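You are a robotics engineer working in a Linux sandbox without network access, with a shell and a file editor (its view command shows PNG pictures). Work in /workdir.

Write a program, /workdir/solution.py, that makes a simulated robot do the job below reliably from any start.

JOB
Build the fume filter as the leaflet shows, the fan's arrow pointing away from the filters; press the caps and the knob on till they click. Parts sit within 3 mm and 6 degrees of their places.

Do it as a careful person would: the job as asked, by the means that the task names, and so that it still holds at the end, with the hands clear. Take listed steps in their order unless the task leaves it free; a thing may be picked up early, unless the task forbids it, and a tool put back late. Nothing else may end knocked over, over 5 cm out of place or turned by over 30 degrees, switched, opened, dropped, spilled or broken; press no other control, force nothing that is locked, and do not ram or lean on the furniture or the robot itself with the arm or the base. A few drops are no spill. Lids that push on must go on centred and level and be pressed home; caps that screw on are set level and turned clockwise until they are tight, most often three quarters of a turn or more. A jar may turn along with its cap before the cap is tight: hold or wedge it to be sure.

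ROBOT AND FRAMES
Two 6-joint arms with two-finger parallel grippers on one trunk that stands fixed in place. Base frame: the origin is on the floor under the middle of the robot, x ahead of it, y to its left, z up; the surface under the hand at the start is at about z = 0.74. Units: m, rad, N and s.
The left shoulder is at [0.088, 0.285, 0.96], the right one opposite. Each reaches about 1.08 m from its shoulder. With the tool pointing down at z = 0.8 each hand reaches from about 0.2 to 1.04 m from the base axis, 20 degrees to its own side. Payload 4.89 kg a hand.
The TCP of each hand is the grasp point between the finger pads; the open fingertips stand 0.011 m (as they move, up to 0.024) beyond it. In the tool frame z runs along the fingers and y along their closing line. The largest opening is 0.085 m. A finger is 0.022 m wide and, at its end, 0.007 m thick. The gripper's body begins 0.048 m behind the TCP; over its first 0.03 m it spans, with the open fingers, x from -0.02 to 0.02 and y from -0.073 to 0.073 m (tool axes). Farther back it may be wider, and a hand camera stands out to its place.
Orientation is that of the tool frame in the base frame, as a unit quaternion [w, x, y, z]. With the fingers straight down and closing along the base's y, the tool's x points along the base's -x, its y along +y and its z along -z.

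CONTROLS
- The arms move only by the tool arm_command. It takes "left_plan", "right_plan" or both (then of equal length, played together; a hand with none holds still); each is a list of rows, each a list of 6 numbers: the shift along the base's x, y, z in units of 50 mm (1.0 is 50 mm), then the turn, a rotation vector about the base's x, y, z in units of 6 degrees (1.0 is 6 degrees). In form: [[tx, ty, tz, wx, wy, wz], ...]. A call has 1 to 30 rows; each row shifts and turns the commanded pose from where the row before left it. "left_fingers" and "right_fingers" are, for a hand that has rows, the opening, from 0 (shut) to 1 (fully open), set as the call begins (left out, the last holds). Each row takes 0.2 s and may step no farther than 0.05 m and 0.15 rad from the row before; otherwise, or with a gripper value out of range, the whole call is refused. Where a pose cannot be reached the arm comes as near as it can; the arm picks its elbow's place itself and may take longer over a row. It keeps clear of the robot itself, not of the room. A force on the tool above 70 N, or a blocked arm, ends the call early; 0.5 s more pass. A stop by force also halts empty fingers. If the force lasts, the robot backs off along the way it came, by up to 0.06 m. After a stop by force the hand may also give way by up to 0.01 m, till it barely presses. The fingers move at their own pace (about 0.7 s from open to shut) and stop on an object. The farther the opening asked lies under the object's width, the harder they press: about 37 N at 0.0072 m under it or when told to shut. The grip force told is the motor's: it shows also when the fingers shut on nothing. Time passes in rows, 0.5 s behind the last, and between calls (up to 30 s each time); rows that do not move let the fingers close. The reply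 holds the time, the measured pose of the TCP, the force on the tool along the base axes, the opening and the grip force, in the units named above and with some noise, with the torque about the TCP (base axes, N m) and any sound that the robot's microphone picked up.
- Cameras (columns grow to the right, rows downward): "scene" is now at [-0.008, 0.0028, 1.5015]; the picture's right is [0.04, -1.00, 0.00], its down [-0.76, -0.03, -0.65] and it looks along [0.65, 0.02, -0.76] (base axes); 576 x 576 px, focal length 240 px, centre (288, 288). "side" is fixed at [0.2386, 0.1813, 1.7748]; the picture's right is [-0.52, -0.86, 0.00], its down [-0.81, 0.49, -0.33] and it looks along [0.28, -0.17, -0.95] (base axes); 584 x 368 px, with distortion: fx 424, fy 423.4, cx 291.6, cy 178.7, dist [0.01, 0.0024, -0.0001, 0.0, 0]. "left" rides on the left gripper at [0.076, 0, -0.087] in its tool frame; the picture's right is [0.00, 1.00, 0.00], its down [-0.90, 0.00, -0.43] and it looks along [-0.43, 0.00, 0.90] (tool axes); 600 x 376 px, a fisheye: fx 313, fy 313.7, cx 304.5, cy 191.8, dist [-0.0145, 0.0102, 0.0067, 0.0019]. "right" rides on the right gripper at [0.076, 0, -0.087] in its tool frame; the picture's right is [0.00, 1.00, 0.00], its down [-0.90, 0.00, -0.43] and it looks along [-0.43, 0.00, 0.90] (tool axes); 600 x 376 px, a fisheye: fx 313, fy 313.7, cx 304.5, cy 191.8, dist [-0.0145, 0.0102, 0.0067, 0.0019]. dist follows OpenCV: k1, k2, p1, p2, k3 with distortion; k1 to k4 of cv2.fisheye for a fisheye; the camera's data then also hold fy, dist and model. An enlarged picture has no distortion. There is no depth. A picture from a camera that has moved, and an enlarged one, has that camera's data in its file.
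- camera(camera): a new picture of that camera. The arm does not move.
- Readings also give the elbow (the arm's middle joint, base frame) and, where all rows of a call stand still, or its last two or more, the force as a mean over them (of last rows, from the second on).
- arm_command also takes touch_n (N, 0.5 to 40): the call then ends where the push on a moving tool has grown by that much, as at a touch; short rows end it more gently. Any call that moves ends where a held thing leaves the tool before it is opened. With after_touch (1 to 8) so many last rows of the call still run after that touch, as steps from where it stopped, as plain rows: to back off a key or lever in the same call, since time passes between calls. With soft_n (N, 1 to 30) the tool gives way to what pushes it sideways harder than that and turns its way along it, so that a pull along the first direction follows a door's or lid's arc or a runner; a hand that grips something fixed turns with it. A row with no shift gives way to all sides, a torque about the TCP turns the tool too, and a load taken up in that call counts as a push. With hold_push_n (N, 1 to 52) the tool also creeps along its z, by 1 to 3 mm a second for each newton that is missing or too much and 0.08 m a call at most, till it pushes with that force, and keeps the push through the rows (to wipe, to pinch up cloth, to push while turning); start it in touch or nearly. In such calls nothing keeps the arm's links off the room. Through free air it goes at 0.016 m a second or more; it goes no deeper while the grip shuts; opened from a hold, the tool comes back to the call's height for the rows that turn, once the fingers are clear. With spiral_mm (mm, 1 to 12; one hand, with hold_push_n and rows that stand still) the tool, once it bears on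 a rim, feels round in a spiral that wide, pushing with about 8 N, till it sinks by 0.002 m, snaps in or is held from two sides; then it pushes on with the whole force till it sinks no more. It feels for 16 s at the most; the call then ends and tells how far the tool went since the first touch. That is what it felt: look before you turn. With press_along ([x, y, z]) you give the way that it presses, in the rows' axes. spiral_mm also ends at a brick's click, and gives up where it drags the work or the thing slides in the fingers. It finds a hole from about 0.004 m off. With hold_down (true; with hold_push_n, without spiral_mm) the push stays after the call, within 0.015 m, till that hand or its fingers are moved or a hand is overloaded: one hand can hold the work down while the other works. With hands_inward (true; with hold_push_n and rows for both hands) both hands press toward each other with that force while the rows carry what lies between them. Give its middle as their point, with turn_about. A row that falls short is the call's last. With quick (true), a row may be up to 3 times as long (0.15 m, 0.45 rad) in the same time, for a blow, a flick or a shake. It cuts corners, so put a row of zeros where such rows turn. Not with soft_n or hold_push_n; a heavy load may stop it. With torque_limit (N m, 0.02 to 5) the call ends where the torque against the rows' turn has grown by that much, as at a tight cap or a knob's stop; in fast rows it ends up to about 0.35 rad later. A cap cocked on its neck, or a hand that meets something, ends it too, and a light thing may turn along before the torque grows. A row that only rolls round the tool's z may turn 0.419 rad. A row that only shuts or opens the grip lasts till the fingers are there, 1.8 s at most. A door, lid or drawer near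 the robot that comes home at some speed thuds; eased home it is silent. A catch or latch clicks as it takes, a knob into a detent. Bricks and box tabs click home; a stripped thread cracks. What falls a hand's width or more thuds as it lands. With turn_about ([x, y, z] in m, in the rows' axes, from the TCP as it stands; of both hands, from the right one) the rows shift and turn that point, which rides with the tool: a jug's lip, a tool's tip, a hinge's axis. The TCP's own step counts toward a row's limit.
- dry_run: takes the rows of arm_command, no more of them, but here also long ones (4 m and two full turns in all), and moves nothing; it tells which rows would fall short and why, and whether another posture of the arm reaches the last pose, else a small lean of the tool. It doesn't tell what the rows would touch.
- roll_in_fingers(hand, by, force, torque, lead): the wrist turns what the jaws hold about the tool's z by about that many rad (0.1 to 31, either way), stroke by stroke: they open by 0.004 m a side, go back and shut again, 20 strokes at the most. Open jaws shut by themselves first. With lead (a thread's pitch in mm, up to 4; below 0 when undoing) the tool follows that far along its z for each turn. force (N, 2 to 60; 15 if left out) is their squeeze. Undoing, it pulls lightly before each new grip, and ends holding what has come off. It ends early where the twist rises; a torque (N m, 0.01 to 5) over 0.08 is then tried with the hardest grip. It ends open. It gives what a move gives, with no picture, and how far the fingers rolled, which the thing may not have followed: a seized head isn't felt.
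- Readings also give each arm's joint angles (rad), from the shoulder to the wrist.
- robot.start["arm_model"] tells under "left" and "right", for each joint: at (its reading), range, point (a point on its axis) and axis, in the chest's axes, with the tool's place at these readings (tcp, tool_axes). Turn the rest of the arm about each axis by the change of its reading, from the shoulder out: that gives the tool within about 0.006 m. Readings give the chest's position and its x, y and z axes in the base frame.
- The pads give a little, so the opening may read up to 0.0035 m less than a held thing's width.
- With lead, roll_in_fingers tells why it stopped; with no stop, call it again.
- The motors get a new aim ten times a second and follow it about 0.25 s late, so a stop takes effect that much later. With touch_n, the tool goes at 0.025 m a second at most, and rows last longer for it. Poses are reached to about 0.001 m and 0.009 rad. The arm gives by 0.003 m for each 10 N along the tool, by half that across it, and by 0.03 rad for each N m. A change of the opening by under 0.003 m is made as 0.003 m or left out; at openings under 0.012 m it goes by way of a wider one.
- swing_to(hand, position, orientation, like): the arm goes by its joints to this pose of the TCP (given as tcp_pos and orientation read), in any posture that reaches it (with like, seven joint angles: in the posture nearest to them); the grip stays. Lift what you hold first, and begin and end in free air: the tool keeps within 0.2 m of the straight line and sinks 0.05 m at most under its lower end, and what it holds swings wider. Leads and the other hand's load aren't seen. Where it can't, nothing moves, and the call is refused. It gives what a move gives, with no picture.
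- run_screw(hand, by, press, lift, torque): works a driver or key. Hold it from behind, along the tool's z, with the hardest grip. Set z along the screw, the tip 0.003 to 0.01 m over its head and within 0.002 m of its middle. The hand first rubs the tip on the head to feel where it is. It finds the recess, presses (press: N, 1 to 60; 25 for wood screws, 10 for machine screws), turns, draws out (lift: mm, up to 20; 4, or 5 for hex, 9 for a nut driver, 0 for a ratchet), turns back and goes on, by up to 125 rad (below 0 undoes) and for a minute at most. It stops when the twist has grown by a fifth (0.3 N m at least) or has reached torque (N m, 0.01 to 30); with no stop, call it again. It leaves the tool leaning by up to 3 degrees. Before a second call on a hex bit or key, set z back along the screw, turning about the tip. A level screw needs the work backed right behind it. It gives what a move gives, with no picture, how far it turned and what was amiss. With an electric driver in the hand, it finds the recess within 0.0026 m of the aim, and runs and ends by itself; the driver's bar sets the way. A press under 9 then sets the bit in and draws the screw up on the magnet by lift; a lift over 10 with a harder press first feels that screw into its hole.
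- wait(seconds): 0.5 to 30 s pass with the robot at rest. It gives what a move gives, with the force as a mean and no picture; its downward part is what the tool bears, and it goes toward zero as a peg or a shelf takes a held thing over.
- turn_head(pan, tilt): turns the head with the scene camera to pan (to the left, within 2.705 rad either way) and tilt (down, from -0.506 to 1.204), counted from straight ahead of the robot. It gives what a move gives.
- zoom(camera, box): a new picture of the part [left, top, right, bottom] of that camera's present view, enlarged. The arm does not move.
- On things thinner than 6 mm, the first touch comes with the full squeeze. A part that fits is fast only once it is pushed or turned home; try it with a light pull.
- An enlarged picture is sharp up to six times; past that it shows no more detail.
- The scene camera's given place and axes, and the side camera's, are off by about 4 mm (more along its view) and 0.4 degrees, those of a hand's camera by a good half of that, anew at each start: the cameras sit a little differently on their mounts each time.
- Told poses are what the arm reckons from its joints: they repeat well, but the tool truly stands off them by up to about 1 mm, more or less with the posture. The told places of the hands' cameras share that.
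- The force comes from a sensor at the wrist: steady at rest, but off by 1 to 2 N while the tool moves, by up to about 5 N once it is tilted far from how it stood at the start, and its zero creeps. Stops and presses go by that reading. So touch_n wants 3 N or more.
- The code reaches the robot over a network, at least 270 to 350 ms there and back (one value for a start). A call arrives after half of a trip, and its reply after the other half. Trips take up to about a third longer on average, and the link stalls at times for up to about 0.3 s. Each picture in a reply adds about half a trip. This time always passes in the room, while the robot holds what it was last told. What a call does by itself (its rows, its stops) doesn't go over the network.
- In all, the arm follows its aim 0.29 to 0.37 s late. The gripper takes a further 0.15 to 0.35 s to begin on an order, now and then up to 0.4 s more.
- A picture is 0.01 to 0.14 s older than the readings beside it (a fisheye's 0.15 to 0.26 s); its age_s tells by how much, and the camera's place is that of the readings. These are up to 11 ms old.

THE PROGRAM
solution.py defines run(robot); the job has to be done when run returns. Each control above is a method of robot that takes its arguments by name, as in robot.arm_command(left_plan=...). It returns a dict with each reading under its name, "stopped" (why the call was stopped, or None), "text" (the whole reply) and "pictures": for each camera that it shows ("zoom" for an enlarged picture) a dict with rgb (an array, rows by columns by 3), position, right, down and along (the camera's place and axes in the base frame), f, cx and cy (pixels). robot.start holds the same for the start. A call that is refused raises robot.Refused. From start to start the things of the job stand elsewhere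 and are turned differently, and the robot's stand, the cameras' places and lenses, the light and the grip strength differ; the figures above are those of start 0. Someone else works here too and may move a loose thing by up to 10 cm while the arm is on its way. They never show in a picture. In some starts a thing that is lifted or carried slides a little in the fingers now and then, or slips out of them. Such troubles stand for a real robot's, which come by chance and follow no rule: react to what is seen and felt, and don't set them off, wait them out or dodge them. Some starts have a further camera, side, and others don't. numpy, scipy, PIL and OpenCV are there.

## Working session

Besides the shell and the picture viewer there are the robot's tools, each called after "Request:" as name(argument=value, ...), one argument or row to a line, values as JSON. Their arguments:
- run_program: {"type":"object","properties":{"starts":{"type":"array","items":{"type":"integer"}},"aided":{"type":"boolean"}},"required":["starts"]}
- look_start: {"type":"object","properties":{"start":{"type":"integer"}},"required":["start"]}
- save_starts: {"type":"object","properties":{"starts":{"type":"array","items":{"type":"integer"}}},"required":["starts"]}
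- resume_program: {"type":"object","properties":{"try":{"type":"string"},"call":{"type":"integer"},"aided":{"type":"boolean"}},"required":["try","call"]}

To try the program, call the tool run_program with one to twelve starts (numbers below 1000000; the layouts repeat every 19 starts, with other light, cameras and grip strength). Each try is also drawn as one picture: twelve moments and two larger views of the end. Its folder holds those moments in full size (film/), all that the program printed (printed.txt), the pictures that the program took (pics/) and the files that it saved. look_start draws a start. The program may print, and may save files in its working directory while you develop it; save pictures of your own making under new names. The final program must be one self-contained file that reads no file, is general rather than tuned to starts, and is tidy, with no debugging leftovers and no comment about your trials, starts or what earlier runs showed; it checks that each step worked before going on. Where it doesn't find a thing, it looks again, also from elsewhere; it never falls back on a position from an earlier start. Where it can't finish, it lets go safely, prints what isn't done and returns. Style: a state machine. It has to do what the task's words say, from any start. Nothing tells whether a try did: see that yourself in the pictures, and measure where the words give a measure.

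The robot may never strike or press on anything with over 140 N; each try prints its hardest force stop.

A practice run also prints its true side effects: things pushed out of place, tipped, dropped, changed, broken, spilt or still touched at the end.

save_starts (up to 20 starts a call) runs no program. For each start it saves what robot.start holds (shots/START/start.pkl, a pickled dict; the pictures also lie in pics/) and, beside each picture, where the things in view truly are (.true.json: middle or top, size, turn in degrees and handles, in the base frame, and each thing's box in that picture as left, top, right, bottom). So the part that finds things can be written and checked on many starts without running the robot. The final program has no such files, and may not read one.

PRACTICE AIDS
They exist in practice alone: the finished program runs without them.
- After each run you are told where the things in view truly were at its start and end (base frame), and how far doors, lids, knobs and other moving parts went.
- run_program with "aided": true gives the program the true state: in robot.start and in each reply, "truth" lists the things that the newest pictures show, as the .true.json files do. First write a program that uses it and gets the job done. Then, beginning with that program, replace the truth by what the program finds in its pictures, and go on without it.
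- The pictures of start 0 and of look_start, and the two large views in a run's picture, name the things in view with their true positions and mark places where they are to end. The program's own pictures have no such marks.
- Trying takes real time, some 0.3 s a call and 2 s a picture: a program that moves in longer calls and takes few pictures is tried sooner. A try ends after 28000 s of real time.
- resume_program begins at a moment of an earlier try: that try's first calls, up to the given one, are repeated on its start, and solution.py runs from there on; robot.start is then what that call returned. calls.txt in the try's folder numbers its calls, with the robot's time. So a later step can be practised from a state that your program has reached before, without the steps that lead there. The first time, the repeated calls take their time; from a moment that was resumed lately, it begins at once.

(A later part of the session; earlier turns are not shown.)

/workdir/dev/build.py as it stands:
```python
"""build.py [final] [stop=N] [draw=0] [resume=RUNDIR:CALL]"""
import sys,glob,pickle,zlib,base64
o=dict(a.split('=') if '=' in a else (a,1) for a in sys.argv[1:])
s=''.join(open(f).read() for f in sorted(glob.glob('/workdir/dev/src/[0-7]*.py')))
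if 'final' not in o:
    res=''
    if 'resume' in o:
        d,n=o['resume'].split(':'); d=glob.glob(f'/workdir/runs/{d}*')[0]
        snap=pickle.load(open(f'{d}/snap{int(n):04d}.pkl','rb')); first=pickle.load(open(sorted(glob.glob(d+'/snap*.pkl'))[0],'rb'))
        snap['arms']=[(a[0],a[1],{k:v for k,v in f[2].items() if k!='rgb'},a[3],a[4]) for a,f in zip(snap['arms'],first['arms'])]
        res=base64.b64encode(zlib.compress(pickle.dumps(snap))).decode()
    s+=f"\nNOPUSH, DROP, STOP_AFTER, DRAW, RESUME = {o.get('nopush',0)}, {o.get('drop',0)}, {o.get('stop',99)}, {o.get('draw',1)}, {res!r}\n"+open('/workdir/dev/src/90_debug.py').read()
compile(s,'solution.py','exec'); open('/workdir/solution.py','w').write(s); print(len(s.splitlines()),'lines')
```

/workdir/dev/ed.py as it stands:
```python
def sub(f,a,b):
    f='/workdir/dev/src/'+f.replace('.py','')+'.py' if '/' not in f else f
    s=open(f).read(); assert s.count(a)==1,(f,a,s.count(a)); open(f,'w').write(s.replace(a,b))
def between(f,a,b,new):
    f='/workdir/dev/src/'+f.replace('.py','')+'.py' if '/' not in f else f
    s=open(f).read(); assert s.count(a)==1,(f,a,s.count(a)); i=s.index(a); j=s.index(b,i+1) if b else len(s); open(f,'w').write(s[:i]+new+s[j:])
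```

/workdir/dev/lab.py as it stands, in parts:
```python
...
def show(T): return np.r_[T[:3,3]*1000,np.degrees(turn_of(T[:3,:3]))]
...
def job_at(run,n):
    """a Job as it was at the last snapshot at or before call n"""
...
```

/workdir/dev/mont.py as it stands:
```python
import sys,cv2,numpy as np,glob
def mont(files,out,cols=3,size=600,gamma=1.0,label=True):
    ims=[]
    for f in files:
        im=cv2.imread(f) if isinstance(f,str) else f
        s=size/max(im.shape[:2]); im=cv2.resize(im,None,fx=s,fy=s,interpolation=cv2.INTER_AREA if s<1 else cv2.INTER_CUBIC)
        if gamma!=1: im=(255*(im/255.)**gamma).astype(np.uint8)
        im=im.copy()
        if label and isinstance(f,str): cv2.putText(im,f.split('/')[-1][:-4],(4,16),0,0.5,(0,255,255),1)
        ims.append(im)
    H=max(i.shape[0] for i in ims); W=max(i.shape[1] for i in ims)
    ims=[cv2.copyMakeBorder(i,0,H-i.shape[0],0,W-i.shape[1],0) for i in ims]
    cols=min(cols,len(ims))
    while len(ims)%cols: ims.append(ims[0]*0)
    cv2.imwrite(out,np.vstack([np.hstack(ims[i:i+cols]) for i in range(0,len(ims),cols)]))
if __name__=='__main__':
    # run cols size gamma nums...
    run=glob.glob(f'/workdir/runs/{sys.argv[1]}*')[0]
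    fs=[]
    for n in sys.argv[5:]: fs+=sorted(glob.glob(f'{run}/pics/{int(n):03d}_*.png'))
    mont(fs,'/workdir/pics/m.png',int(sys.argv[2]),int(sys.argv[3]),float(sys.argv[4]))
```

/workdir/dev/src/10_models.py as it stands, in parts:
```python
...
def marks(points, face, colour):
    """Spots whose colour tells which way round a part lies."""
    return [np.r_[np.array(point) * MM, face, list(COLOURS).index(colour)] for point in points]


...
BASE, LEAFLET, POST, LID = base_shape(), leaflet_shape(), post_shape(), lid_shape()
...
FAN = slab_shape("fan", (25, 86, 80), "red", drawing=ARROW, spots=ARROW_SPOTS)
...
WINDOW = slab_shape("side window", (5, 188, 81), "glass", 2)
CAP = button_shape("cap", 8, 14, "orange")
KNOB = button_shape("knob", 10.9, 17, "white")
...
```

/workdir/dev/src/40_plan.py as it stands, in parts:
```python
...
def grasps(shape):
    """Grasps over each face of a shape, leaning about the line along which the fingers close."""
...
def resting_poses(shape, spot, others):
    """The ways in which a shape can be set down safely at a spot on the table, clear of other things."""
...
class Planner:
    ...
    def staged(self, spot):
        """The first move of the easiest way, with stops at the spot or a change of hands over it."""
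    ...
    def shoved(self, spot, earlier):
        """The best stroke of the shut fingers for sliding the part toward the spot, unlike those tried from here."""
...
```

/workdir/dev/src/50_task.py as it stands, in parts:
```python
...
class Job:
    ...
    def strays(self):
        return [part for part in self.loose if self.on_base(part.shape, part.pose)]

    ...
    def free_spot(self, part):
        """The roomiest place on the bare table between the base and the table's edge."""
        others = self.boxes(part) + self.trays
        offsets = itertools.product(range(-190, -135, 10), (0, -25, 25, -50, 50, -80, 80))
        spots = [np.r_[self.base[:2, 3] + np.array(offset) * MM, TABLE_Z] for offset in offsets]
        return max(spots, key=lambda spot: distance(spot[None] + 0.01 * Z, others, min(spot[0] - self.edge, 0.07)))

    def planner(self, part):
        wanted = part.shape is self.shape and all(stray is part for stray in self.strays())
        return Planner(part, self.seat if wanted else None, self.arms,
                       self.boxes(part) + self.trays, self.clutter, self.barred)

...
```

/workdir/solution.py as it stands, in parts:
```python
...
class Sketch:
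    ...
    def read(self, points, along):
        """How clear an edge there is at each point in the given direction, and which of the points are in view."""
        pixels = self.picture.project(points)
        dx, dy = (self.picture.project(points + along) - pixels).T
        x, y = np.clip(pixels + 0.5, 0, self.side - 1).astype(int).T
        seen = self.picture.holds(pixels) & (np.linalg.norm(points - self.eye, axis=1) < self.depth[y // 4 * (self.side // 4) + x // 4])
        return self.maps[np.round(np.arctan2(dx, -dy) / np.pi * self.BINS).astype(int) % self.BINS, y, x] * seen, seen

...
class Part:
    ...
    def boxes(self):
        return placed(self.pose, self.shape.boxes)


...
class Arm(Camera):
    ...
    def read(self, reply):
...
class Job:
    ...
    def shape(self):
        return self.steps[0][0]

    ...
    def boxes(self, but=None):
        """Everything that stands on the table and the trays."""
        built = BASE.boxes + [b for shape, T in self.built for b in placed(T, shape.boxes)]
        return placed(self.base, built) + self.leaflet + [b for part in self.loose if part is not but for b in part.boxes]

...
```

```bash
cd /workdir/dev && PYTHONPATH=. python3 - <<'EOF'
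from ed import sub
sub('25_search', "LID)]) - shape.boxes[0][0][:3, 3]).max(0)", "LID)]) - centre).max(0)")
EOF
cd /workdir && python3 dev/build.py final && python3 - <<'EOF'
import ast, builtins, collections, re
src = open('/workdir/solution.py').read(); t = ast.parse(src)
names = collections.Counter(re.findall(r'[A-Za-z_]\w*', src))
defs = [n.name for n in ast.walk(t) if isinstance(n, (ast.FunctionDef, ast.ClassDef))]
stores = {n.id for n in ast.walk(t) if isinstance(n, ast.Name) and isinstance(n.ctx, ast.Store)} | {a.arg for n in ast.walk(t) if isinstance(n, ast.arguments) for a in n.args + n.kwonlyargs + [x for x in (n.vararg, n.kwarg) if x]}
imports = {(a.asname or a.name) for n in ast.walk(t) if isinstance(n, (ast.Import, ast.ImportFrom)) for a in n.names}
print('once:', [d for d in set(defs) | stores | imports if names[d] < 2])
print('undefined:', {n.id for n in ast.walk(t) if isinstance(n, ast.Name)} - set(defs) - stores - imports - set(dir(builtins)))
for f in ast.walk(t):
    if isinstance(f, ast.FunctionDef):
        st = {n.id for n in ast.walk(f) if isinstance(n, ast.Name) and isinstance(n.ctx, ast.Store)} | {a.arg for a in f.args.args}
        ld = {n.id for n in ast.walk(f) if isinstance(n, ast.Name) and isinstance(n.ctx, ast.Load)}
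        if st - ld - {'_', 'self'}: print('unused in', f.name, st - ld - {'_'})
attrs = collections.Counter(n.attr for n in ast.walk(t) if isinstance(n, ast.Attribute) and isinstance(n.ctx, ast.Load))
print('attrs never read:', {n.attr for n in ast.walk(t) if isinstance(n, ast.Attribute) and isinstance(n.ctx, ast.Store) and not attrs[n.attr]})
EOF
grep -nE 'print\(|open\(|truth|start [0-9]|trial|debug' solution.py; cat dev/t35.py; sed -n 1,60p dev/lab.py
```

```text
2199 lines
once: ['__post_init__']
undefined: {'reason'}
attrs never read: set()
1583:                print(f"Stopped: {reason}.")
1586:        print(f"Not done: {left}." if left else "The fume filter is built.")
from lab import *
import time
job=job_at(sys.argv[1],int(sys.argv[2]))
print([ (p.shape.name,show(p.pose).round()) for p in job.strays()])
t=time.time(); m=job.easiest(job.strays()); print(time.time()-t,m.cost,m.arm.name,m.part.shape.name,m.grasp.width,m.grasp.depth,show(m.start@m.grasp.tool),(m.goal-m.start)[:3,3]*1000)
"""dev helpers: load sources, data, draw overlays"""
import glob,pickle,json,sys,os
for f in sorted(glob.glob('/workdir/dev/src/[0-7]*.py')): exec(compile(open(f).read(),f,'exec'),globals())
sys.path.insert(0,'/workdir/dev')
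from mont import mont
np.set_printoptions(precision=2,suppress=True,linewidth=160)
class Cam:
    def __init__(s): s.correction=np.eye(4); s.gain=np.ones(3)
def load8(path):
    d=pickle.load(open(path,'rb')); cams={n:Cam() for n in('left','right',None)}
    for p in d['pics']:
        p['pic']=Picture(p['data'],cams[p['hand']],placed(p['tool'],gripper_boxes(p['opening'])) if p['hand'] else [])
    d['cams']=cams
    return d
def draw(pic,items,gamma=0.7,up=1):
    im=(255*(pic.rgb[...,::-1]/255)**gamma).astype(np.uint8).copy()
    if up!=1: im=cv2.resize(im,None,fx=up,fy=up,interpolation=cv2.INTER_CUBIC)
    for it in items:
        shape,T=it[:2]; others=it[2] if len(it)>2 else ()
        pts,al,out,sh,_=outline(shape,T,pic,others)
        if not len(pts): continue
        a=(pic.project(pts-al*0.6)+.5)*up-.5; b=(pic.project(pts+al*0.6)+.5)*up-.5
        for p,q in zip(a,b): cv2.line(im,tuple((p*16).astype(int).tolist()),tuple((q*16).astype(int).tolist()),(255,0,255),1,cv2.LINE_AA,4)
    return im
def show(T): return np.r_[T[:3,3]*1000,np.degrees(turn_of(T[:3,:3]))]
def dimfit(builder,D,free,groups,widths,spread,cam_sig=(1e-9,1e-9),others=(),verbose=True):
    """groups: list of dict(T,pics,cam); joint fit of dims, poses, camera corrections"""
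    n=len(free)
    for g in groups: g.setdefault('T0',g['T'].copy())
    for width in np.array(widths)*MM:
        S=builder(D); dE=[]
        for k in free:
            for eps in(1e-3,-1e-3):
                E2=builder({**D,k:D[k]+eps}).edges
                if E2.shape==S.edges.shape: dE.append((E2-S.edges)/eps); break
            else: dE.append(S.edges*0)
        dE=np.array(dE).reshape(n,*S.edges.shape)
        N=n+12*len(groups); H=np.zeros((N,N)); b=np.zeros(N); H[:n,:n]+=np.eye(n)/2.0**2; res=[]
        for gi,g in enumerate(groups):
            sl=np.r_[np.arange(n),n+12*gi+np.arange(12)]
            st=np.diag(1/np.square(list(g.get('spread',spread))+[cam_sig[0]]*3+[cam_sig[1]]*3))
            T=g['T']; c=g['cam'].correction
            gone=np.r_[T[:3,3]-g['T0'][:3,3],turn_of(T[:3,:3]@g['T0'][:3,:3].T),c[:3,3],turn_of(c[:3,:3])]*np.r_[np.ones(6),np.ones(6)*(cam_sig[0]>1e-8)]
            H[np.ix_(sl[n:],sl[n:])]+=st; b[sl[n:]]-=st@gone
            for pic in g['pics']:
                J,offs,ws,sc=probe(S,T,pic,g.get('others',others),np.diag([width]*3+[0]*3))
                if not len(J): continue
                _,_,out,_,keep=outline(S,T,pic,g.get('others',others))
                Jd=np.stack([((dE[i][keep,:3]@T[:3,:3].T+dE[i][keep,12:13]*out)*J[:,:3]).sum(1) for i in range(n)],1) if n else np.zeros((len(J),0))
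                J=np.c_[Jd,J]
                ag=ws/(1+(offs/np.hypot(1.2,width*sc)[:,None])**2)**2; bi=ag.argmax(1); r_=np.arange(len(J))
                off,w=offs[r_,bi],ag[r_,bi]/np.hypot(.8,.3*MM*sc)**2
                H[np.ix_(sl,sl)]+=J.T@(J*w[:,None]); b[sl]+=J.T@(w*off); res.append(np.c_[off,w])
        x=np.linalg.solve(H,b)
        for i,k in enumerate(free): D[k]+=x[i]
        for gi,g in enumerate(groups):
            s=x[n+12*gi:n+12*gi+12]; g['T']=nudged(g['T'],s[:6]); g['cam'].correction=g['cam'].correction@pose(s[6:9],turn(s[9:]))
    sd=np.sqrt(np.diag(np.linalg.inv(H)))[:n]; res=np.vstack(res)
    if verbose: print(' '.join(f'{k}={D[k]:.2f}({s:.2f})' for k,s in zip(free,sd)),'| median px',np.median(np.abs(res[:,0])).round(2))
def run_pics(run,nums=None):
```

```bash
cd /workdir/dev && sed "s#dev/src/#dev/src_035/#" lab.py > lab_old.py && cat > t_reg.py <<'EOF'
import sys
if sys.argv[1]=='old': from lab_old import *
else: from lab import *
for run,call in (('034_start248',439),):
    job=job_at(run,call)
    for part in (job.strays()+job.loose)[:5]:
        pl=job.planner(part); spot=job.free_spot(part)
        sh=pl.shoved(spot,[])
        for m in (pl.direct,pl.staged(spot),sh,pl.shoved(spot,[sh] if np.isfinite(sh.cost) else [])):
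            print(part.shape.name,round(float(m.cost),4),m.arm.name,show(m.start@m.grasp.tool).round(2))
for s in (POST,CAP,KNOB,LID,WINDOW,FAN): print(len(grasps(s)),sum(g.cost+g.tool.sum() for g in grasps(s)),s.edges.sum(),s.marks.sum(),len(resting_poses(s,np.array([.5,0,.74]),[])))
EOF
(./py t_reg.py old > /tmp/o.txt 2>&1 &) ; ./py t_reg.py new > /tmp/n.txt 2>&1; sleep 5; diff /tmp/o.txt /tmp/n.txt && echo same; tail -12 /tmp/n.txt; cp -r src src_036
```

```text
same
cap 2.7002 left [ 558.46  436.43  775.18   23.49 -178.46    0.  ]
cap 4.3063 left [ 578.95  430.23  775.18   68.88 -166.3     0.  ]
cap inf left [ 729.6   458.45  775.84   23.49 -178.46   -0.  ]
cap 0.0033 left [ 729.6   458.45  775.84   23.49 -178.46   -0.  ]
cap 2.7001 left [ 723.96  479.5   775.18   23.49 -178.46   -0.  ]
cap 4.3069 left [ 744.45  473.3   775.18   68.88 -166.3    -0.  ]
1232 3190.0 376.44640000000004 0.0 12
130 138.41059772246103 592.15024 0.0 24
130 138.3453699461223 160.20224 0.0 24
22 3.1553258016076464 1414.385 0.0 12
460 1321.948367693062 480.43359999999996 0.0 24
1168 3523.5000000000005 841.9394628536911 40.157 72
```

Request:
run_program(
  starts=[266,267,268,269,270,271,272,273,274,275,276,277],
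)

```text
start 266: the program ran to its end; ended at 1428 s after 580 calls; force stops 0; side effects: none; picture: runs/036_start266/film.png
truly, at the start (base frame, m): filter base middle [0.601, 0.023, 0.794], turned -87.0 degrees; slotted post middle [0.577, -0.182, 0.79], turned -98.0 degrees; slotted post middle [0.577, -0.242, 0.79], turned -91.0 degrees; slotted post middle [0.578, -0.302, 0.79], turned -84.0 degrees; slotted post middle [0.579, -0.362, 0.79], turned -77.0 degrees; side window middle [0.636, -0.271, 0.789], turned 1.0 degrees; end grille middle [0.51, 0.232, 0.789], turned -91.0 degrees; side window middle [0.686, -0.271, 0.789], turned 1.0 degrees; end grille middle [0.646, 0.425, 0.789], turned -91.0 degrees; dust screen middle [0.51, 0.292, 0.789], turned -91.0 degrees; pleated filter middle [0.765, 0.355, 0.751], turned 23.0 degrees; carbon cassette middle [0.512, 0.431, 0.789], turned -91.0 degrees; carbon cassette middle [0.645, 0.26, 0.789], turned -91.0 degrees; filter fan middle [0.511, 0.361, 0.789], turned 89.0 degrees; filter lid middle [0.468, -0.273, 0.763], turned -89.0 degrees; rod cap middle [0.58, 0.328, 0.756], turned 14.0 degrees
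truly, at the end (base frame, m): filter base middle [0.6, 0.023, 0.794], turned -87.0 degrees; slotted post middle [0.578, -0.079, 0.793], turned -86.0 degrees; slotted post middle [0.678, -0.073, 0.793], turned -87.0 degrees; slotted post middle [0.667, 0.127, 0.793], turned -87.0 degrees; slotted post middle [0.567, 0.121, 0.793], turned -88.0 degrees; side window middle [0.673, 0.027, 0.792], turned 3.0 degrees; end grille middle [0.628, -0.076, 0.792], turned -87.0 degrees; side window middle [0.572, 0.021, 0.792], turned 3.0 degrees; end grille middle [0.617, 0.124, 0.792], turned -87.0 degrees; dust screen middle [0.618, 0.095, 0.792], turned -87.0 degrees; pleated filter middle [0.62, 0.064, 0.792], turned -87.0 degrees; carbon cassette middle [0.623, -0.003, 0.792], turned -87.0 degrees; carbon cassette middle [0.622, 0.028, 0.792], turned -87.0 degrees; filter fan middle [0.626, -0.04, 0.792], turned -87.0 degrees; filter lid middle [0.623, 0.024, 0.848], turned -87.0 degrees; rod cap middle [0.678, -0.073, 0.847], turned -13.0 degrees
The fume filter is built.

start 267: the program ran to its end; ended at 1565 s after 614 calls; force stops 0; side effects: none; picture: runs/036_start267/film.png
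truly, at the start (base frame, m): filter base middle [0.736, 0.079, 0.794], turned -4.0 degrees; slotted post middle [0.729, -0.124, 0.79], turned -99.0 degrees; slotted post middle [0.729, -0.184, 0.79], turned -92.0 degrees; slotted post middle [0.729, -0.244, 0.79], turned -85.0 degrees; slotted post middle [0.729, -0.304, 0.79], turned -78.0 degrees; side window middle [0.787, -0.214, 0.789], turned 0.0 degrees; end grille middle [0.656, 0.29, 0.789], turned -91.0 degrees; side window middle [0.837, -0.214, 0.789], turned 0.0 degrees; end grille middle [0.794, 0.484, 0.789], turned -91.0 degrees; dust screen middle [0.657, 0.35, 0.789], turned -91.0 degrees; pleated filter middle [0.831, 0.437, 0.789], turned -91.0 degrees; carbon cassette middle [0.659, 0.49, 0.789], turned -91.0 degrees; carbon cassette middle [0.792, 0.319, 0.789], turned -91.0 degrees; filter fan middle [0.658, 0.42, 0.789], turned 89.0 degrees; filter lid middle [0.602, -0.323, 0.763], turned 98.0 degrees; rod cap middle [0.728, 0.459, 0.756], turned 33.0 degrees
truly, at the end (base frame, m): filter base middle [0.736, 0.08, 0.794], turned -4.0 degrees; slotted post middle [0.841, 0.144, 0.793], turned -94.0 degrees; slotted post middle [0.642, 0.159, 0.793], turned -94.0 degrees; slotted post middle [0.834, 0.045, 0.793], turned -95.0 degrees; slotted post middle [0.634, 0.059, 0.793], turned -95.0 degrees; side window middle [0.742, 0.151, 0.792], turned -94.0 degrees; end grille middle [0.837, 0.094, 0.792], turned 176.0 degrees; side window middle [0.733, 0.051, 0.792], turned -94.0 degrees; end grille middle [0.639, 0.109, 0.792], turned 176.0 degrees; dust screen middle [0.666, 0.107, 0.792], turned 176.0 degrees; pleated filter middle [0.699, 0.105, 0.792], turned 175.0 degrees; carbon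 cassette middle [0.765, 0.1, 0.792], turned 176.0 degrees; carbon cassette middle [0.733, 0.102, 0.792], turned 176.0 degrees; filter fan middle [0.801, 0.097, 0.792], turned -4.0 degrees; filter lid middle [0.738, 0.102, 0.848], turned 176.0 degrees; rod cap middle [0.634, 0.059, 0.847], turned -14.0 degrees
The fume filter is built.

start 268: the program ran to its end; ended at 1309 s after 558 calls; force stops 0; side effects: none; picture: runs/036_start268/film.png
truly, at the start (base frame, m): filter base middle [0.747, -0.013, 0.794], turned -88.0 degrees; slotted post middle [0.751, -0.225, 0.79], turned -103.0 degrees; slotted post middle [0.747, -0.284, 0.79], turned -96.0 degrees; slotted post middle [0.743, -0.344, 0.79], turned -89.0 degrees; slotted post middle [0.739, -0.404, 0.79], turned -82.0 degrees; side window middle [0.803, -0.318, 0.789], turned -4.0 degrees; end grille middle [0.66, 0.175, 0.789], turned -90.0 degrees; side window middle [0.853, -0.322, 0.789], turned -4.0 degrees; end grille middle [0.795, 0.37, 0.789], turned -90.0 degrees; dust screen middle [0.66, 0.235, 0.789], turned -90.0 degrees; pleated filter middle [0.776, 0.326, 0.789], turned 111.0 degrees; carbon cassette middle [0.66, 0.375, 0.789], turned -90.0 degrees; carbon cassette middle [0.795, 0.205, 0.789], turned -90.0 degrees; filter fan middle [0.66, 0.305, 0.789], turned 90.0 degrees; filter lid middle [0.636, -0.307, 0.763], turned -94.0 degrees; rod cap middle [0.57, 0.38, 0.756], turned -90.0 degrees
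truly, at the end (base frame, m): filter base middle [0.747, -0.013, 0.794], turned -88.0 degrees; slotted post middle [0.716, 0.086, 0.793], turned -88.0 degrees; slotted post middle [0.816, 0.089, 0.793], turned -84.0 degrees; slotted post middle [0.823, -0.11, 0.793], turned -89.0 degrees; slotted post middle [0.723, -0.114, 0.793], turned -88.0 degrees; side window middle [0.82, -0.01, 0.792], turned 2.0 degrees; end grille middle [0.773, -0.112, 0.792], turned -88.0 degrees; side window middle [0.719, -0.014, 0.792], turned 2.0 degrees; end grille middle [0.766, 0.087, 0.792], turned -89.0 degrees; dust screen middle [0.767, 0.059, 0.792], turned -88.0 degrees; pleated filter middle [0.768, 0.027, 0.792], turned 92.0 degrees; carbon cassette middle [0.77, -0.04, 0.792], turned -88.0 degrees; carbon cassette middle [0.769, -0.008, 0.792], turned -88.0 degrees; filter fan middle [0.771, -0.077, 0.792], turned -88.0 degrees; filter lid middle [0.77, -0.012, 0.848], turned -88.0 degrees; rod cap middle [0.816, 0.09, 0.847], turned -121.0 degrees
The fume filter is built.

start 269: the program ran to its end; ended at 1668 s after 681 calls; force stops 0; side effects: none; picture: runs/036_start269/film.png
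truly, at the start (base frame, m): filter base middle [0.806, 0.039, 0.794], turned -82.0 degrees; slotted post middle [0.786, -0.168, 0.79], turned -95.0 degrees; slotted post middle [0.79, -0.228, 0.79], turned -88.0 degrees; slotted post middle [0.794, -0.288, 0.79], turned -81.0 degrees; slotted post middle [0.798, -0.348, 0.79], turned -74.0 degrees; side window middle [0.85, -0.254, 0.789], turned 4.0 degrees; end grille middle [0.71, 0.225, 0.789], turned -90.0 degrees; side window middle [0.9, -0.251, 0.789], turned 4.0 degrees; end grille middle [0.845, 0.42, 0.789], turned -90.0 degrees; dust screen middle [0.71, 0.285, 0.789], turned -90.0 degrees; pleated filter middle [0.845, 0.34, 0.789], turned -90.0 degrees; carbon cassette middle [0.71, 0.425, 0.789], turned -90.0 degrees; carbon cassette middle [0.845, 0.255, 0.789], turned -90.0 degrees; filter fan middle [0.71, 0.355, 0.789], turned 90.0 degrees; filter lid middle [0.682, -0.265, 0.763], turned -86.0 degrees; rod cap middle [0.767, 0.316, 0.756], turned -25.0 degrees
truly, at the end (base frame, m): filter base middle [0.806, 0.039, 0.794], turned -83.0 degrees; slotted post middle [0.864, 0.148, 0.793], turned -82.0 degrees; slotted post middle [0.89, -0.05, 0.793], turned -83.0 degrees; slotted post middle [0.791, -0.064, 0.793], turned -84.0 degrees; slotted post middle [0.765, 0.135, 0.793], turned -83.0 degrees; side window middle [0.877, 0.049, 0.792], turned 7.0 degrees; end grille middle [0.815, 0.14, 0.792], turned 98.0 degrees; side window middle [0.778, 0.035, 0.792], turned 8.0 degrees; end grille middle [0.841, -0.057, 0.792], turned -82.0 degrees; dust screen middle [0.818, 0.113, 0.792], turned -82.0 degrees; pleated filter middle [0.822, 0.081, 0.792], turned -82.0 degrees; carbon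 cassette middle [0.827, 0.047, 0.792], turned -83.0 degrees; carbon cassette middle [0.831, 0.014, 0.792], turned -83.0 degrees; filter fan middle [0.836, -0.022, 0.792], turned -83.0 degrees; filter lid middle [0.828, 0.042, 0.848], turned 97.0 degrees; rod cap middle [0.791, -0.064, 0.847], turned -47.0 degrees
The fume filter is built.

start 270: the program ran to its end; ended at 1577 s after 642 calls; force stops 0; side effects: none; picture: runs/036_start270/film.png
truly, at the start (base frame, m): filter base middle [0.697, 0.026, 0.794], turned -86.0 degrees; slotted post middle [0.634, -0.188, 0.79], turned -100.0 degrees; slotted post middle [0.633, -0.248, 0.79], turned -93.0 degrees; slotted post middle [0.632, -0.308, 0.79], turned -86.0 degrees; slotted post middle [0.63, -0.368, 0.79], turned -79.0 degrees; side window middle [0.69, -0.279, 0.789], turned -1.0 degrees; end grille middle [0.56, 0.225, 0.789], turned -90.0 degrees; side window middle [0.74, -0.28, 0.789], turned -1.0 degrees; end grille middle [0.695, 0.42, 0.789], turned -90.0 degrees; dust screen middle [0.56, 0.285, 0.789], turned -90.0 degrees; pleated filter middle [0.667, 0.384, 0.789], turned 86.0 degrees; carbon cassette middle [0.56, 0.425, 0.789], turned -90.0 degrees; carbon cassette middle [0.695, 0.255, 0.789], turned -90.0 degrees; filter fan middle [0.56, 0.355, 0.789], turned 90.0 degrees; filter lid middle [0.522, -0.276, 0.763], turned -91.0 degrees; rod cap middle [0.658, 0.346, 0.756], turned 94.0 degrees
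truly, at the end (base frame, m): filter base middle [0.698, 0.026, 0.794], turned -86.0 degrees; slotted post middle [0.663, 0.124, 0.793], turned -86.0 degrees; slotted post middle [0.763, 0.131, 0.793], turned -86.0 degrees; slotted post middle [0.776, -0.069, 0.793], turned -86.0 degrees; slotted post middle [0.676, -0.075, 0.793], turned -87.0 degrees; side window middle [0.77, 0.03, 0.792], turned 4.0 degrees; end grille middle [0.727, -0.072, 0.792], turned -86.0 degrees; side window middle [0.67, 0.024, 0.792], turned 4.0 degrees; end grille middle [0.713, 0.128, 0.792], turned -86.0 degrees; dust screen middle [0.715, 0.099, 0.792], turned -86.0 degrees; pleated filter middle [0.717, 0.067, 0.792], turned 94.0 degrees; carbon cassette middle [0.721, 0.0, 0.792], turned -86.0 degrees; carbon cassette middle [0.719, 0.032, 0.792], turned -86.0 degrees; filter fan middle [0.725, -0.036, 0.792], turned -86.0 degrees; filter lid middle [0.721, 0.028, 0.848], turned -86.0 degrees; rod cap middle [0.663, 0.124, 0.847], turned 17.0 degrees
The fume filter is built.

start 271: the program ran to its end; ended at 1309 s after 566 calls; force stops 0; side effects: none; picture: runs/036_start271/film.png
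truly, at the start (base frame, m): filter base middle [0.753, -0.003, 0.794], turned -171.0 degrees; slotted post middle [0.747, -0.228, 0.79], turned -98.0 degrees; slotted post middle [0.747, -0.288, 0.79], turned -91.0 degrees; slotted post middle [0.748, -0.348, 0.79], turned -84.0 degrees; slotted post middle [0.748, -0.408, 0.79], turned -77.0 degrees; side window middle [0.805, -0.317, 0.789], turned 1.0 degrees; end grille middle [0.66, 0.175, 0.789], turned -90.0 degrees; side window middle [0.855, -0.317, 0.789], turned 1.0 degrees; end grille middle [0.795, 0.37, 0.789], turned -90.0 degrees; dust screen middle [0.66, 0.235, 0.789], turned -90.0 degrees; pleated filter middle [0.874, 0.305, 0.788], turned 71.0 degrees; carbon cassette middle [0.66, 0.375, 0.789], turned -90.0 degrees; carbon cassette middle [0.795, 0.205, 0.789], turned -90.0 degrees; filter fan middle [0.66, 0.305, 0.789], turned 90.0 degrees; filter lid middle [0.638, -0.375, 0.763], turned -90.0 degrees; rod cap middle [0.728, 0.378, 0.756], turned 51.0 degrees
truly, at the end (base frame, m): filter base middle [0.753, -0.003, 0.794], turned -171.0 degrees; slotted post middle [0.665, -0.09, 0.793], turned -82.0 degrees; slotted post middle [0.863, -0.058, 0.793], turned -81.0 degrees; slotted post middle [0.847, 0.041, 0.793], turned -81.0 degrees; slotted post middle [0.65, 0.009, 0.793], turned -81.0 degrees; side window middle [0.763, -0.074, 0.792], turned 99.0 degrees; end grille middle [0.658, -0.04, 0.792], turned -171.0 degrees; side window middle [0.749, 0.025, 0.792], turned 99.0 degrees; end grille middle [0.855, -0.009, 0.792], turned -171.0 degrees; dust screen middle [0.827, -0.013, 0.792], turned -171.0 degrees; pleated filter middle [0.795, -0.018, 0.792], turned 9.0 degrees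; carbon cassette middle [0.729, -0.028, 0.792], turned -171.0 degrees; carbon cassette middle [0.761, -0.023, 0.792], turned -171.0 degrees; filter fan middle [0.693, -0.035, 0.792], turned -171.0 degrees; filter lid middle [0.756, -0.024, 0.848], turned 9.0 degrees; rod cap middle [0.665, -0.089, 0.847], turned 0.0 degrees
The fume filter is built.

start 272: the program ran to its end; ended at 1365 s after 590 calls; force stops 0; side effects: none; picture: runs/036_start272/film.png
truly, at the start (base frame, m): filter base middle [0.824, -0.132, 0.794], turned -94.0 degrees; slotted post middle [0.783, -0.34, 0.79], turned -96.0 degrees; slotted post middle [0.786, -0.4, 0.79], turned -89.0 degrees; slotted post middle [0.789, -0.459, 0.79], turned -82.0 degrees; slotted post middle [0.792, -0.519, 0.79], turned -75.0 degrees; side window middle [0.846, -0.427, 0.789], turned 3.0 degrees; end grille middle [0.724, 0.081, 0.789], turned -89.0 degrees; side window middle [0.896, -0.424, 0.789], turned 3.0 degrees; end grille middle [0.856, 0.278, 0.789], turned -89.0 degrees; dust screen middle [0.723, 0.141, 0.789], turned -89.0 degrees; pleated filter middle [0.857, 0.198, 0.789], turned -89.0 degrees; carbon cassette middle [0.721, 0.281, 0.789], turned -89.0 degrees; carbon cassette middle [0.858, 0.113, 0.789], turned -89.0 degrees; filter fan middle [0.722, 0.211, 0.789], turned 91.0 degrees; filter lid middle [0.678, -0.435, 0.763], turned -87.0 degrees; rod cap middle [0.89, 0.308, 0.756], turned -158.0 degrees
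truly, at the end (base frame, m): filter base middle [0.825, -0.132, 0.794], turned -95.0 degrees; slotted post middle [0.905, -0.039, 0.793], turned -94.0 degrees; slotted post middle [0.888, -0.237, 0.793], turned -96.0 degrees; slotted post middle [0.805, -0.03, 0.793], turned -96.0 degrees; slotted post middle [0.789, -0.229, 0.793], turned -94.0 degrees; side window middle [0.897, -0.139, 0.792], turned 175.0 degrees; end grille middle [0.839, -0.233, 0.792], turned -95.0 degrees; side window middle [0.797, -0.13, 0.792], turned 175.0 degrees; end grille middle [0.855, -0.035, 0.792], turned -95.0 degrees; dust screen middle [0.852, -0.063, 0.792], turned -95.0 degrees; pleated filter middle [0.85, -0.095, 0.792], turned -95.0 degrees; carbon cassette middle [0.846, -0.13, 0.792], turned -95.0 degrees; carbon cassette middle [0.844, -0.162, 0.792], turned -95.0 degrees; filter fan middle [0.841, -0.198, 0.792], turned -95.0 degrees; filter lid middle [0.847, -0.134, 0.848], turned 85.0 degrees; rod cap middle [0.905, -0.038, 0.847], turned 137.0 degrees
The fume filter is built.

start 273: the program ran to its end; ended at 1574 s after 627 calls; force stops 0; side effects: none; picture: runs/036_start273/film.png
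truly, at the start (base frame, m): filter base middle [0.812, -0.023, 0.794], turned -88.0 degrees; slotted post middle [0.809, -0.225, 0.79], turned -104.0 degrees; slotted post middle [0.804, -0.285, 0.79], turned -97.0 degrees; slotted post middle [0.8, -0.345, 0.79], turned -90.0 degrees; slotted post middle [0.795, -0.404, 0.79], turned -83.0 degrees; side window middle [0.86, -0.319, 0.789], turned -5.0 degrees; end grille middle [0.703, 0.181, 0.789], turned -93.0 degrees; side window middle [0.91, -0.324, 0.789], turned -5.0 degrees; end grille middle [0.847, 0.369, 0.789], turned -93.0 degrees; dust screen middle [0.706, 0.24, 0.789], turned -93.0 degrees; pleated filter middle [0.97, 0.349, 0.751], turned 85.0 degrees; carbon cassette middle [0.713, 0.38, 0.789], turned -93.0 degrees; carbon cassette middle [0.839, 0.204, 0.789], turned -93.0 degrees; filter fan middle [0.709, 0.31, 0.789], turned 87.0 degrees; filter lid middle [0.692, -0.306, 0.763], turned -95.0 degrees; rod cap middle [0.712, 0.346, 0.756], turned 102.0 degrees
truly, at the end (base frame, m): filter base middle [0.811, -0.023, 0.794], turned -88.0 degrees; slotted post middle [0.78, 0.076, 0.793], turned -88.0 degrees; slotted post middle [0.879, 0.08, 0.793], turned -87.0 degrees; slotted post middle [0.888, -0.12, 0.793], turned -88.0 degrees; slotted post middle [0.788, -0.124, 0.793], turned -88.0 degrees; side window middle [0.883, -0.02, 0.792], turned 2.0 degrees; end grille middle [0.838, -0.122, 0.792], turned -88.0 degrees; side window middle [0.784, -0.024, 0.792], turned 2.0 degrees; end grille middle [0.83, 0.077, 0.792], turned -88.0 degrees; dust screen middle [0.831, 0.049, 0.792], turned -88.0 degrees; pleated filter middle [0.832, 0.018, 0.792], turned -88.0 degrees;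 carbon cassette middle [0.834, -0.05, 0.792], turned -88.0 degrees; carbon cassette middle [0.833, -0.017, 0.792], turned -88.0 degrees; filter fan middle [0.836, -0.086, 0.792], turned -88.0 degrees; filter lid middle [0.834, -0.022, 0.848], turned -88.0 degrees; rod cap middle [0.779, 0.076, 0.847], turned 43.0 degrees
The fume filter is built.

start 274: the program ran to its end; ended at 1465 s after 619 calls; force stops 0; side effects: none; picture: runs/036_start274/film.png
truly, at the start (base frame, m): filter base middle [0.683, 0.015, 0.794], turned -94.0 degrees; slotted post middle [0.693, -0.187, 0.79], turned -102.0 degrees; slotted post middle [0.689, -0.246, 0.79], turned -95.0 degrees; slotted post middle [0.686, -0.306, 0.79], turned -88.0 degrees; slotted post middle [0.682, -0.366, 0.79], turned -81.0 degrees; side window middle [0.745, -0.28, 0.789], turned -3.0 degrees; end grille middle [0.618, 0.237, 0.789], turned -86.0 degrees; side window middle [0.795, -0.283, 0.789], turned -3.0 degrees; end grille middle [0.74, 0.44, 0.789], turned -86.0 degrees; dust screen middle [0.614, 0.296, 0.789], turned -86.0 degrees; pleated filter middle [0.807, 0.342, 0.789], turned -41.0 degrees; carbon cassette middle [0.605, 0.436, 0.789], turned -86.0 degrees; carbon cassette middle [0.75, 0.275, 0.789], turned -86.0 degrees; filter fan middle [0.521, 0.363, 0.789], turned -37.0 degrees; filter lid middle [0.556, -0.353, 0.763], turned 73.0 degrees; rod cap middle [0.697, 0.398, 0.756], turned 147.0 degrees
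truly, at the end (base frame, m): filter base middle [0.682, 0.015, 0.794], turned -93.0 degrees; slotted post middle [0.649, -0.083, 0.793], turned -93.0 degrees; slotted post middle [0.749, -0.088, 0.793], turned -93.0 degrees; slotted post middle [0.76, 0.111, 0.793], turned -94.0 degrees; slotted post middle [0.66, 0.117, 0.793], turned 86.0 degrees; side window middle [0.755, 0.012, 0.792], turned -3.0 degrees; end grille middle [0.71, 0.113, 0.792], turned -93.0 degrees; side window middle [0.654, 0.017, 0.792], turned -3.0 degrees; end grille middle [0.699, -0.085, 0.792], turned -93.0 degrees; dust screen middle [0.708, 0.085, 0.792], turned -93.0 degrees; pleated filter middle [0.707, 0.054, 0.792], turned -93.0 degrees; carbon cassette middle [0.702, -0.013, 0.792], turned -93.0 degrees; carbon cassette middle [0.705, 0.019, 0.792], turned -93.0 degrees; filter fan middle [0.701, -0.049, 0.792], turned -93.0 degrees; filter lid middle [0.705, 0.015, 0.848], turned 87.0 degrees; rod cap middle [0.76, 0.111, 0.847], turned 128.0 degrees
The fume filter is built.

start 275: the program ran to its end; ended at 1593 s after 664 calls; force stops 0; side effects: none; picture: runs/036_start275/film.png
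truly, at the start (base frame, m): filter base middle [0.632, -0.07, 0.794], turned -90.0 degrees; slotted post middle [0.64, -0.271, 0.79], turned -103.0 degrees; slotted post middle [0.636, -0.331, 0.79], turned -96.0 degrees; slotted post middle [0.633, -0.391, 0.79], turned -89.0 degrees; slotted post middle [0.629, -0.45, 0.79], turned -82.0 degrees; side window middle [0.692, -0.364, 0.789], turned -4.0 degrees; end grille middle [0.565, 0.138, 0.789], turned -91.0 degrees; side window middle [0.742, -0.367, 0.789], turned -4.0 degrees; end grille middle [0.705, 0.329, 0.789], turned -91.0 degrees; dust screen middle [0.567, 0.198, 0.789], turned -91.0 degrees; pleated filter middle [0.703, 0.249, 0.789], turned -91.0 degrees; carbon cassette middle [0.57, 0.338, 0.789], turned -91.0 degrees; carbon cassette middle [0.701, 0.164, 0.789], turned -91.0 degrees; filter fan middle [0.569, 0.268, 0.789], turned 89.0 degrees; filter lid middle [0.525, -0.354, 0.763], turned -94.0 degrees; rod cap middle [0.48, 0.345, 0.756], turned -91.0 degrees
truly, at the end (base frame, m): filter base middle [0.632, -0.07, 0.794], turned -90.0 degrees; slotted post middle [0.704, 0.031, 0.793], turned -180.0 degrees; slotted post middle [0.704, -0.17, 0.793], turned -90.0 degrees; slotted post middle [0.604, 0.03, 0.793], turned -89.0 degrees; slotted post middle [0.605, -0.17, 0.793], turned -1.0 degrees; side window middle [0.704, -0.069, 0.792], turned -180.0 degrees; end grille middle [0.655, 0.03, 0.792], turned -90.0 degrees; side window middle [0.604, -0.069, 0.792], turned 180.0 degrees; end grille middle [0.655, -0.169, 0.792], turned -90.0 degrees; dust screen middle [0.654, 0.002, 0.792], turned -90.0 degrees; pleated filter middle [0.654, -0.03, 0.792], turned -90.0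 degrees; carbon cassette middle [0.654, -0.065, 0.792], turned -90.0 degrees; carbon cassette middle [0.654, -0.098, 0.792], turned -90.0 degrees; filter fan middle [0.655, -0.134, 0.792], turned -90.0 degrees; filter lid middle [0.654, -0.069, 0.848], turned 90.0 degrees; rod cap middle [0.704, 0.03, 0.847], turned -125.0 degrees
The fume filter is built.

start 276: the program ran to its end; ended at 1382 s after 559 calls; force stops 0; side effects: none; picture: runs/036_start276/film.png
truly, at the start (base frame, m): filter base middle [0.683, 0.046, 0.794], turned -89.0 degrees; slotted post middle [0.691, -0.188, 0.79], turned -98.0 degrees; slotted post middle [0.692, -0.248, 0.79], turned -91.0 degrees; slotted post middle [0.693, -0.308, 0.79], turned -84.0 degrees; slotted post middle [0.695, -0.368, 0.79], turned -77.0 degrees; side window middle [0.751, -0.277, 0.789], turned 1.0 degrees; end grille middle [0.61, 0.225, 0.789], turned -90.0 degrees; side window middle [0.801, -0.275, 0.789], turned 1.0 degrees; end grille middle [0.745, 0.42, 0.789], turned -90.0 degrees; dust screen middle [0.61, 0.285, 0.789], turned -90.0 degrees; pleated filter middle [0.835, 0.368, 0.786], turned -109.0 degrees; carbon cassette middle [0.61, 0.425, 0.789], turned -90.0 degrees; carbon cassette middle [0.745, 0.255, 0.789], turned -90.0 degrees; filter fan middle [0.61, 0.355, 0.789], turned 90.0 degrees; filter lid middle [0.583, -0.28, 0.763], turned -89.0 degrees; rod cap middle [0.54, 0.367, 0.756], turned -171.0 degrees
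truly, at the end (base frame, m): filter base middle [0.683, 0.046, 0.794], turned -89.0 degrees; slotted post middle [0.656, -0.054, 0.793], turned -89.0 degrees; slotted post middle [0.756, -0.053, 0.793], turned -89.0 degrees; slotted post middle [0.754, 0.147, 0.793], turned -89.0 degrees; slotted post middle [0.654, 0.146, 0.793], turned -90.0 degrees; side window middle [0.755, 0.047, 0.792], turned -179.0 degrees; end grille middle [0.706, -0.053, 0.792], turned -90.0 degrees; side window middle [0.654, 0.046, 0.792], turned 0.0 degrees; end grille middle [0.704, 0.147, 0.792], turned -90.0 degrees; dust screen middle [0.703, 0.118, 0.792], turned -90.0 degrees; pleated filter middle [0.705, 0.086, 0.792], turned -89.0 degrees; carbon cassette middle [0.705, 0.019, 0.792], turned -89.0 degrees; carbon cassette middle [0.705, 0.051, 0.792], turned -89.0 degrees; filter fan middle [0.706, -0.017, 0.792], turned -90.0 degrees; filter lid middle [0.705, 0.047, 0.848], turned 91.0 degrees; rod cap middle [0.754, 0.147, 0.847], turned 158.0 degrees
The fume filter is built.

start 277: the program ran to its end; ended at 1721 s after 734 calls; force stops 0; side effects: none; picture: runs/036_start277/film.png
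truly, at the start (base frame, m): filter base middle [0.629, 0.027, 0.794], turned 85.0 degrees; slotted post middle [0.648, -0.181, 0.79], turned -100.0 degrees; slotted post middle [0.647, -0.241, 0.79], turned -93.0 degrees; slotted post middle [0.645, -0.301, 0.79], turned -86.0 degrees; slotted post middle [0.644, -0.361, 0.79], turned -79.0 degrees; side window middle [0.704, -0.273, 0.789], turned -1.0 degrees; end grille middle [0.56, 0.225, 0.789], turned -90.0 degrees; side window middle [0.754, -0.274, 0.789], turned -1.0 degrees; end grille middle [0.695, 0.42, 0.789], turned -90.0 degrees; dust screen middle [0.56, 0.285, 0.789], turned -90.0 degrees; pleated filter middle [0.759, 0.356, 0.789], turned -116.0 degrees; carbon cassette middle [0.56, 0.425, 0.789], turned -90.0 degrees; carbon cassette middle [0.695, 0.255, 0.789], turned -90.0 degrees; filter fan middle [0.56, 0.355, 0.789], turned 90.0 degrees; filter lid middle [0.536, -0.269, 0.763], turned -91.0 degrees; rod cap middle [0.483, 0.363, 0.756], turned 165.0 degrees
truly, at the end (base frame, m): filter base middle [0.63, 0.027, 0.794], turned 85.0 degrees; slotted post middle [0.549, -0.067, 0.793], turned -95.0 degrees; slotted post middle [0.649, -0.075, 0.793], turned -95.0 degrees; slotted post middle [0.666, 0.124, 0.793], turned -93.0 degrees; slotted post middle [0.566, 0.133, 0.793], turned -95.0 degrees; side window middle [0.658, 0.024, 0.792], turned -5.0 degrees; end grille middle [0.617, 0.128, 0.792], turned -95.0 degrees; side window middle [0.558, 0.033, 0.792], turned -5.0 degrees; end grille middle [0.599, -0.071, 0.792], turned -95.0 degrees; dust screen middle [0.601, -0.043, 0.792], turned -95.0 degrees; pleated filter middle [0.604, -0.011, 0.792], turned -95.0 degrees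; carbon cassette middle [0.61, 0.056, 0.792], turned -95.0 degrees; carbon cassette middle [0.607, 0.025, 0.792], turned -95.0 degrees; filter fan middle [0.613, 0.092, 0.792], turned 85.0 degrees; filter lid middle [0.608, 0.029, 0.848], turned -95.0 degrees; rod cap middle [0.649, -0.075, 0.847], turned -175.0 degrees
The fume filter is built.
```

```bash
cd /workdir; cp solution.py dev/solution_036.py; ls runs/036_start266 runs/036_start266/film; head -c 1500 runs/036_start266/calls.txt; echo; tail -5 runs/036_start266/calls.txt | cut -c1-300; cat runs/036_start266/printed.txt | head; grep -c snap runs/036_start*/calls.txt
```

```text
runs/036_start266:
calls.txt
film
film.png
pics
printed.txt
solution.py

runs/036_start266/film:
00_0s.png
01_38s.png
02_79s.png
03_159s.png
04_227s.png
05_322s.png
06_508s.png
07_698s.png
08_908s.png
09_1066s.png
10_1248s.png
11_1428s.png
1 3.4 s arm_command
2 7.2 s arm_command
3 8.7 s turn_head
4 9.0 s zoom
5 13.7 s arm_command
6 19.8 s arm_command
7 20.1 s zoom
8 25.3 s arm_command
9 25.7 s zoom
10 29.1 s arm_command
11 29.5 s zoom
12 32.6 s arm_command
13 33.0 s zoom
14 38.2 s arm_command
15 38.6 s zoom
16 42.6 s arm_command
17 43.0 s zoom
18 47.0 s arm_command
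19 47.4 s zoom
20 51.4 s arm_command
21 51.7 s zoom
22 55.6 s arm_command
23 60.2 s arm_command
24 60.6 s zoom
25 65.8 s arm_command
26 66.2 s zoom
27 69.7 s arm_command
28 70.0 s zoom
29 73.0 s arm_command
30 73.5 s zoom
31 78.8 s arm_command
32 79.2 s zoom
33 87.0 s arm_command
34 88.2 s arm_command
35 88.6 s zoom
36 92.7 s arm_command
37 93.1 s zoom
38 97.2 s arm_command
39 97.6 s zoom
40 101.5 s arm_command
41 106.1 s arm_command
42 106.5 s zoom
43 110.6 s arm_command
44 111.0 s zoom
45 115.2 s arm_command
46 115.6 s zoom
47 149.7 s arm_command
48 153.8 s arm_command
49 154.2 s zoom
50 159.2 s arm_command
51 161.7 s arm_command
52 164.9 s arm_command
53 167.4 s arm_command
54 168.7 s arm_command
55 171.0 s arm_command
56 174.5 s arm_command
57 174.9 s zoom
58 175.5 s zoom
59 177.8 s arm_command
60 178.3 s zoom
61 178.8 s zoom
62 181.1 s arm_command
63 183.6 s arm_command
64 186.1 s arm_command
65 188.5 s arm_command
66 192.2 s arm_command
67 196.8 s arm_command
68 200.1 s arm_command
69 203.4 s arm_command
70 204.7 s arm_command
71 206.7 s arm_command
72 209.2 s arm_command
73 212.4 s arm_command
74 213.7 s arm_command
75 214.2 s zoom
76 222.2 s 
576 1418.2 s arm_command
577 1421.1 s arm_command
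578 1422.3 s arm_command
579 1422.7 s zoom
580 1428.0 s arm_command
The fume filter is built.
runs/036_start266/calls.txt:0
runs/036_start267/calls.txt:0
runs/036_start268/calls.txt:0
runs/036_start269/calls.txt:0
runs/036_start270/calls.txt:0
runs/036_start271/calls.txt:0
runs/036_start272/calls.txt:0
runs/036_start273/calls.txt:0
runs/036_start274/calls.txt:0
runs/036_start275/calls.txt:0
runs/036_start276/calls.txt:0
runs/036_start277/calls.txt:0
```

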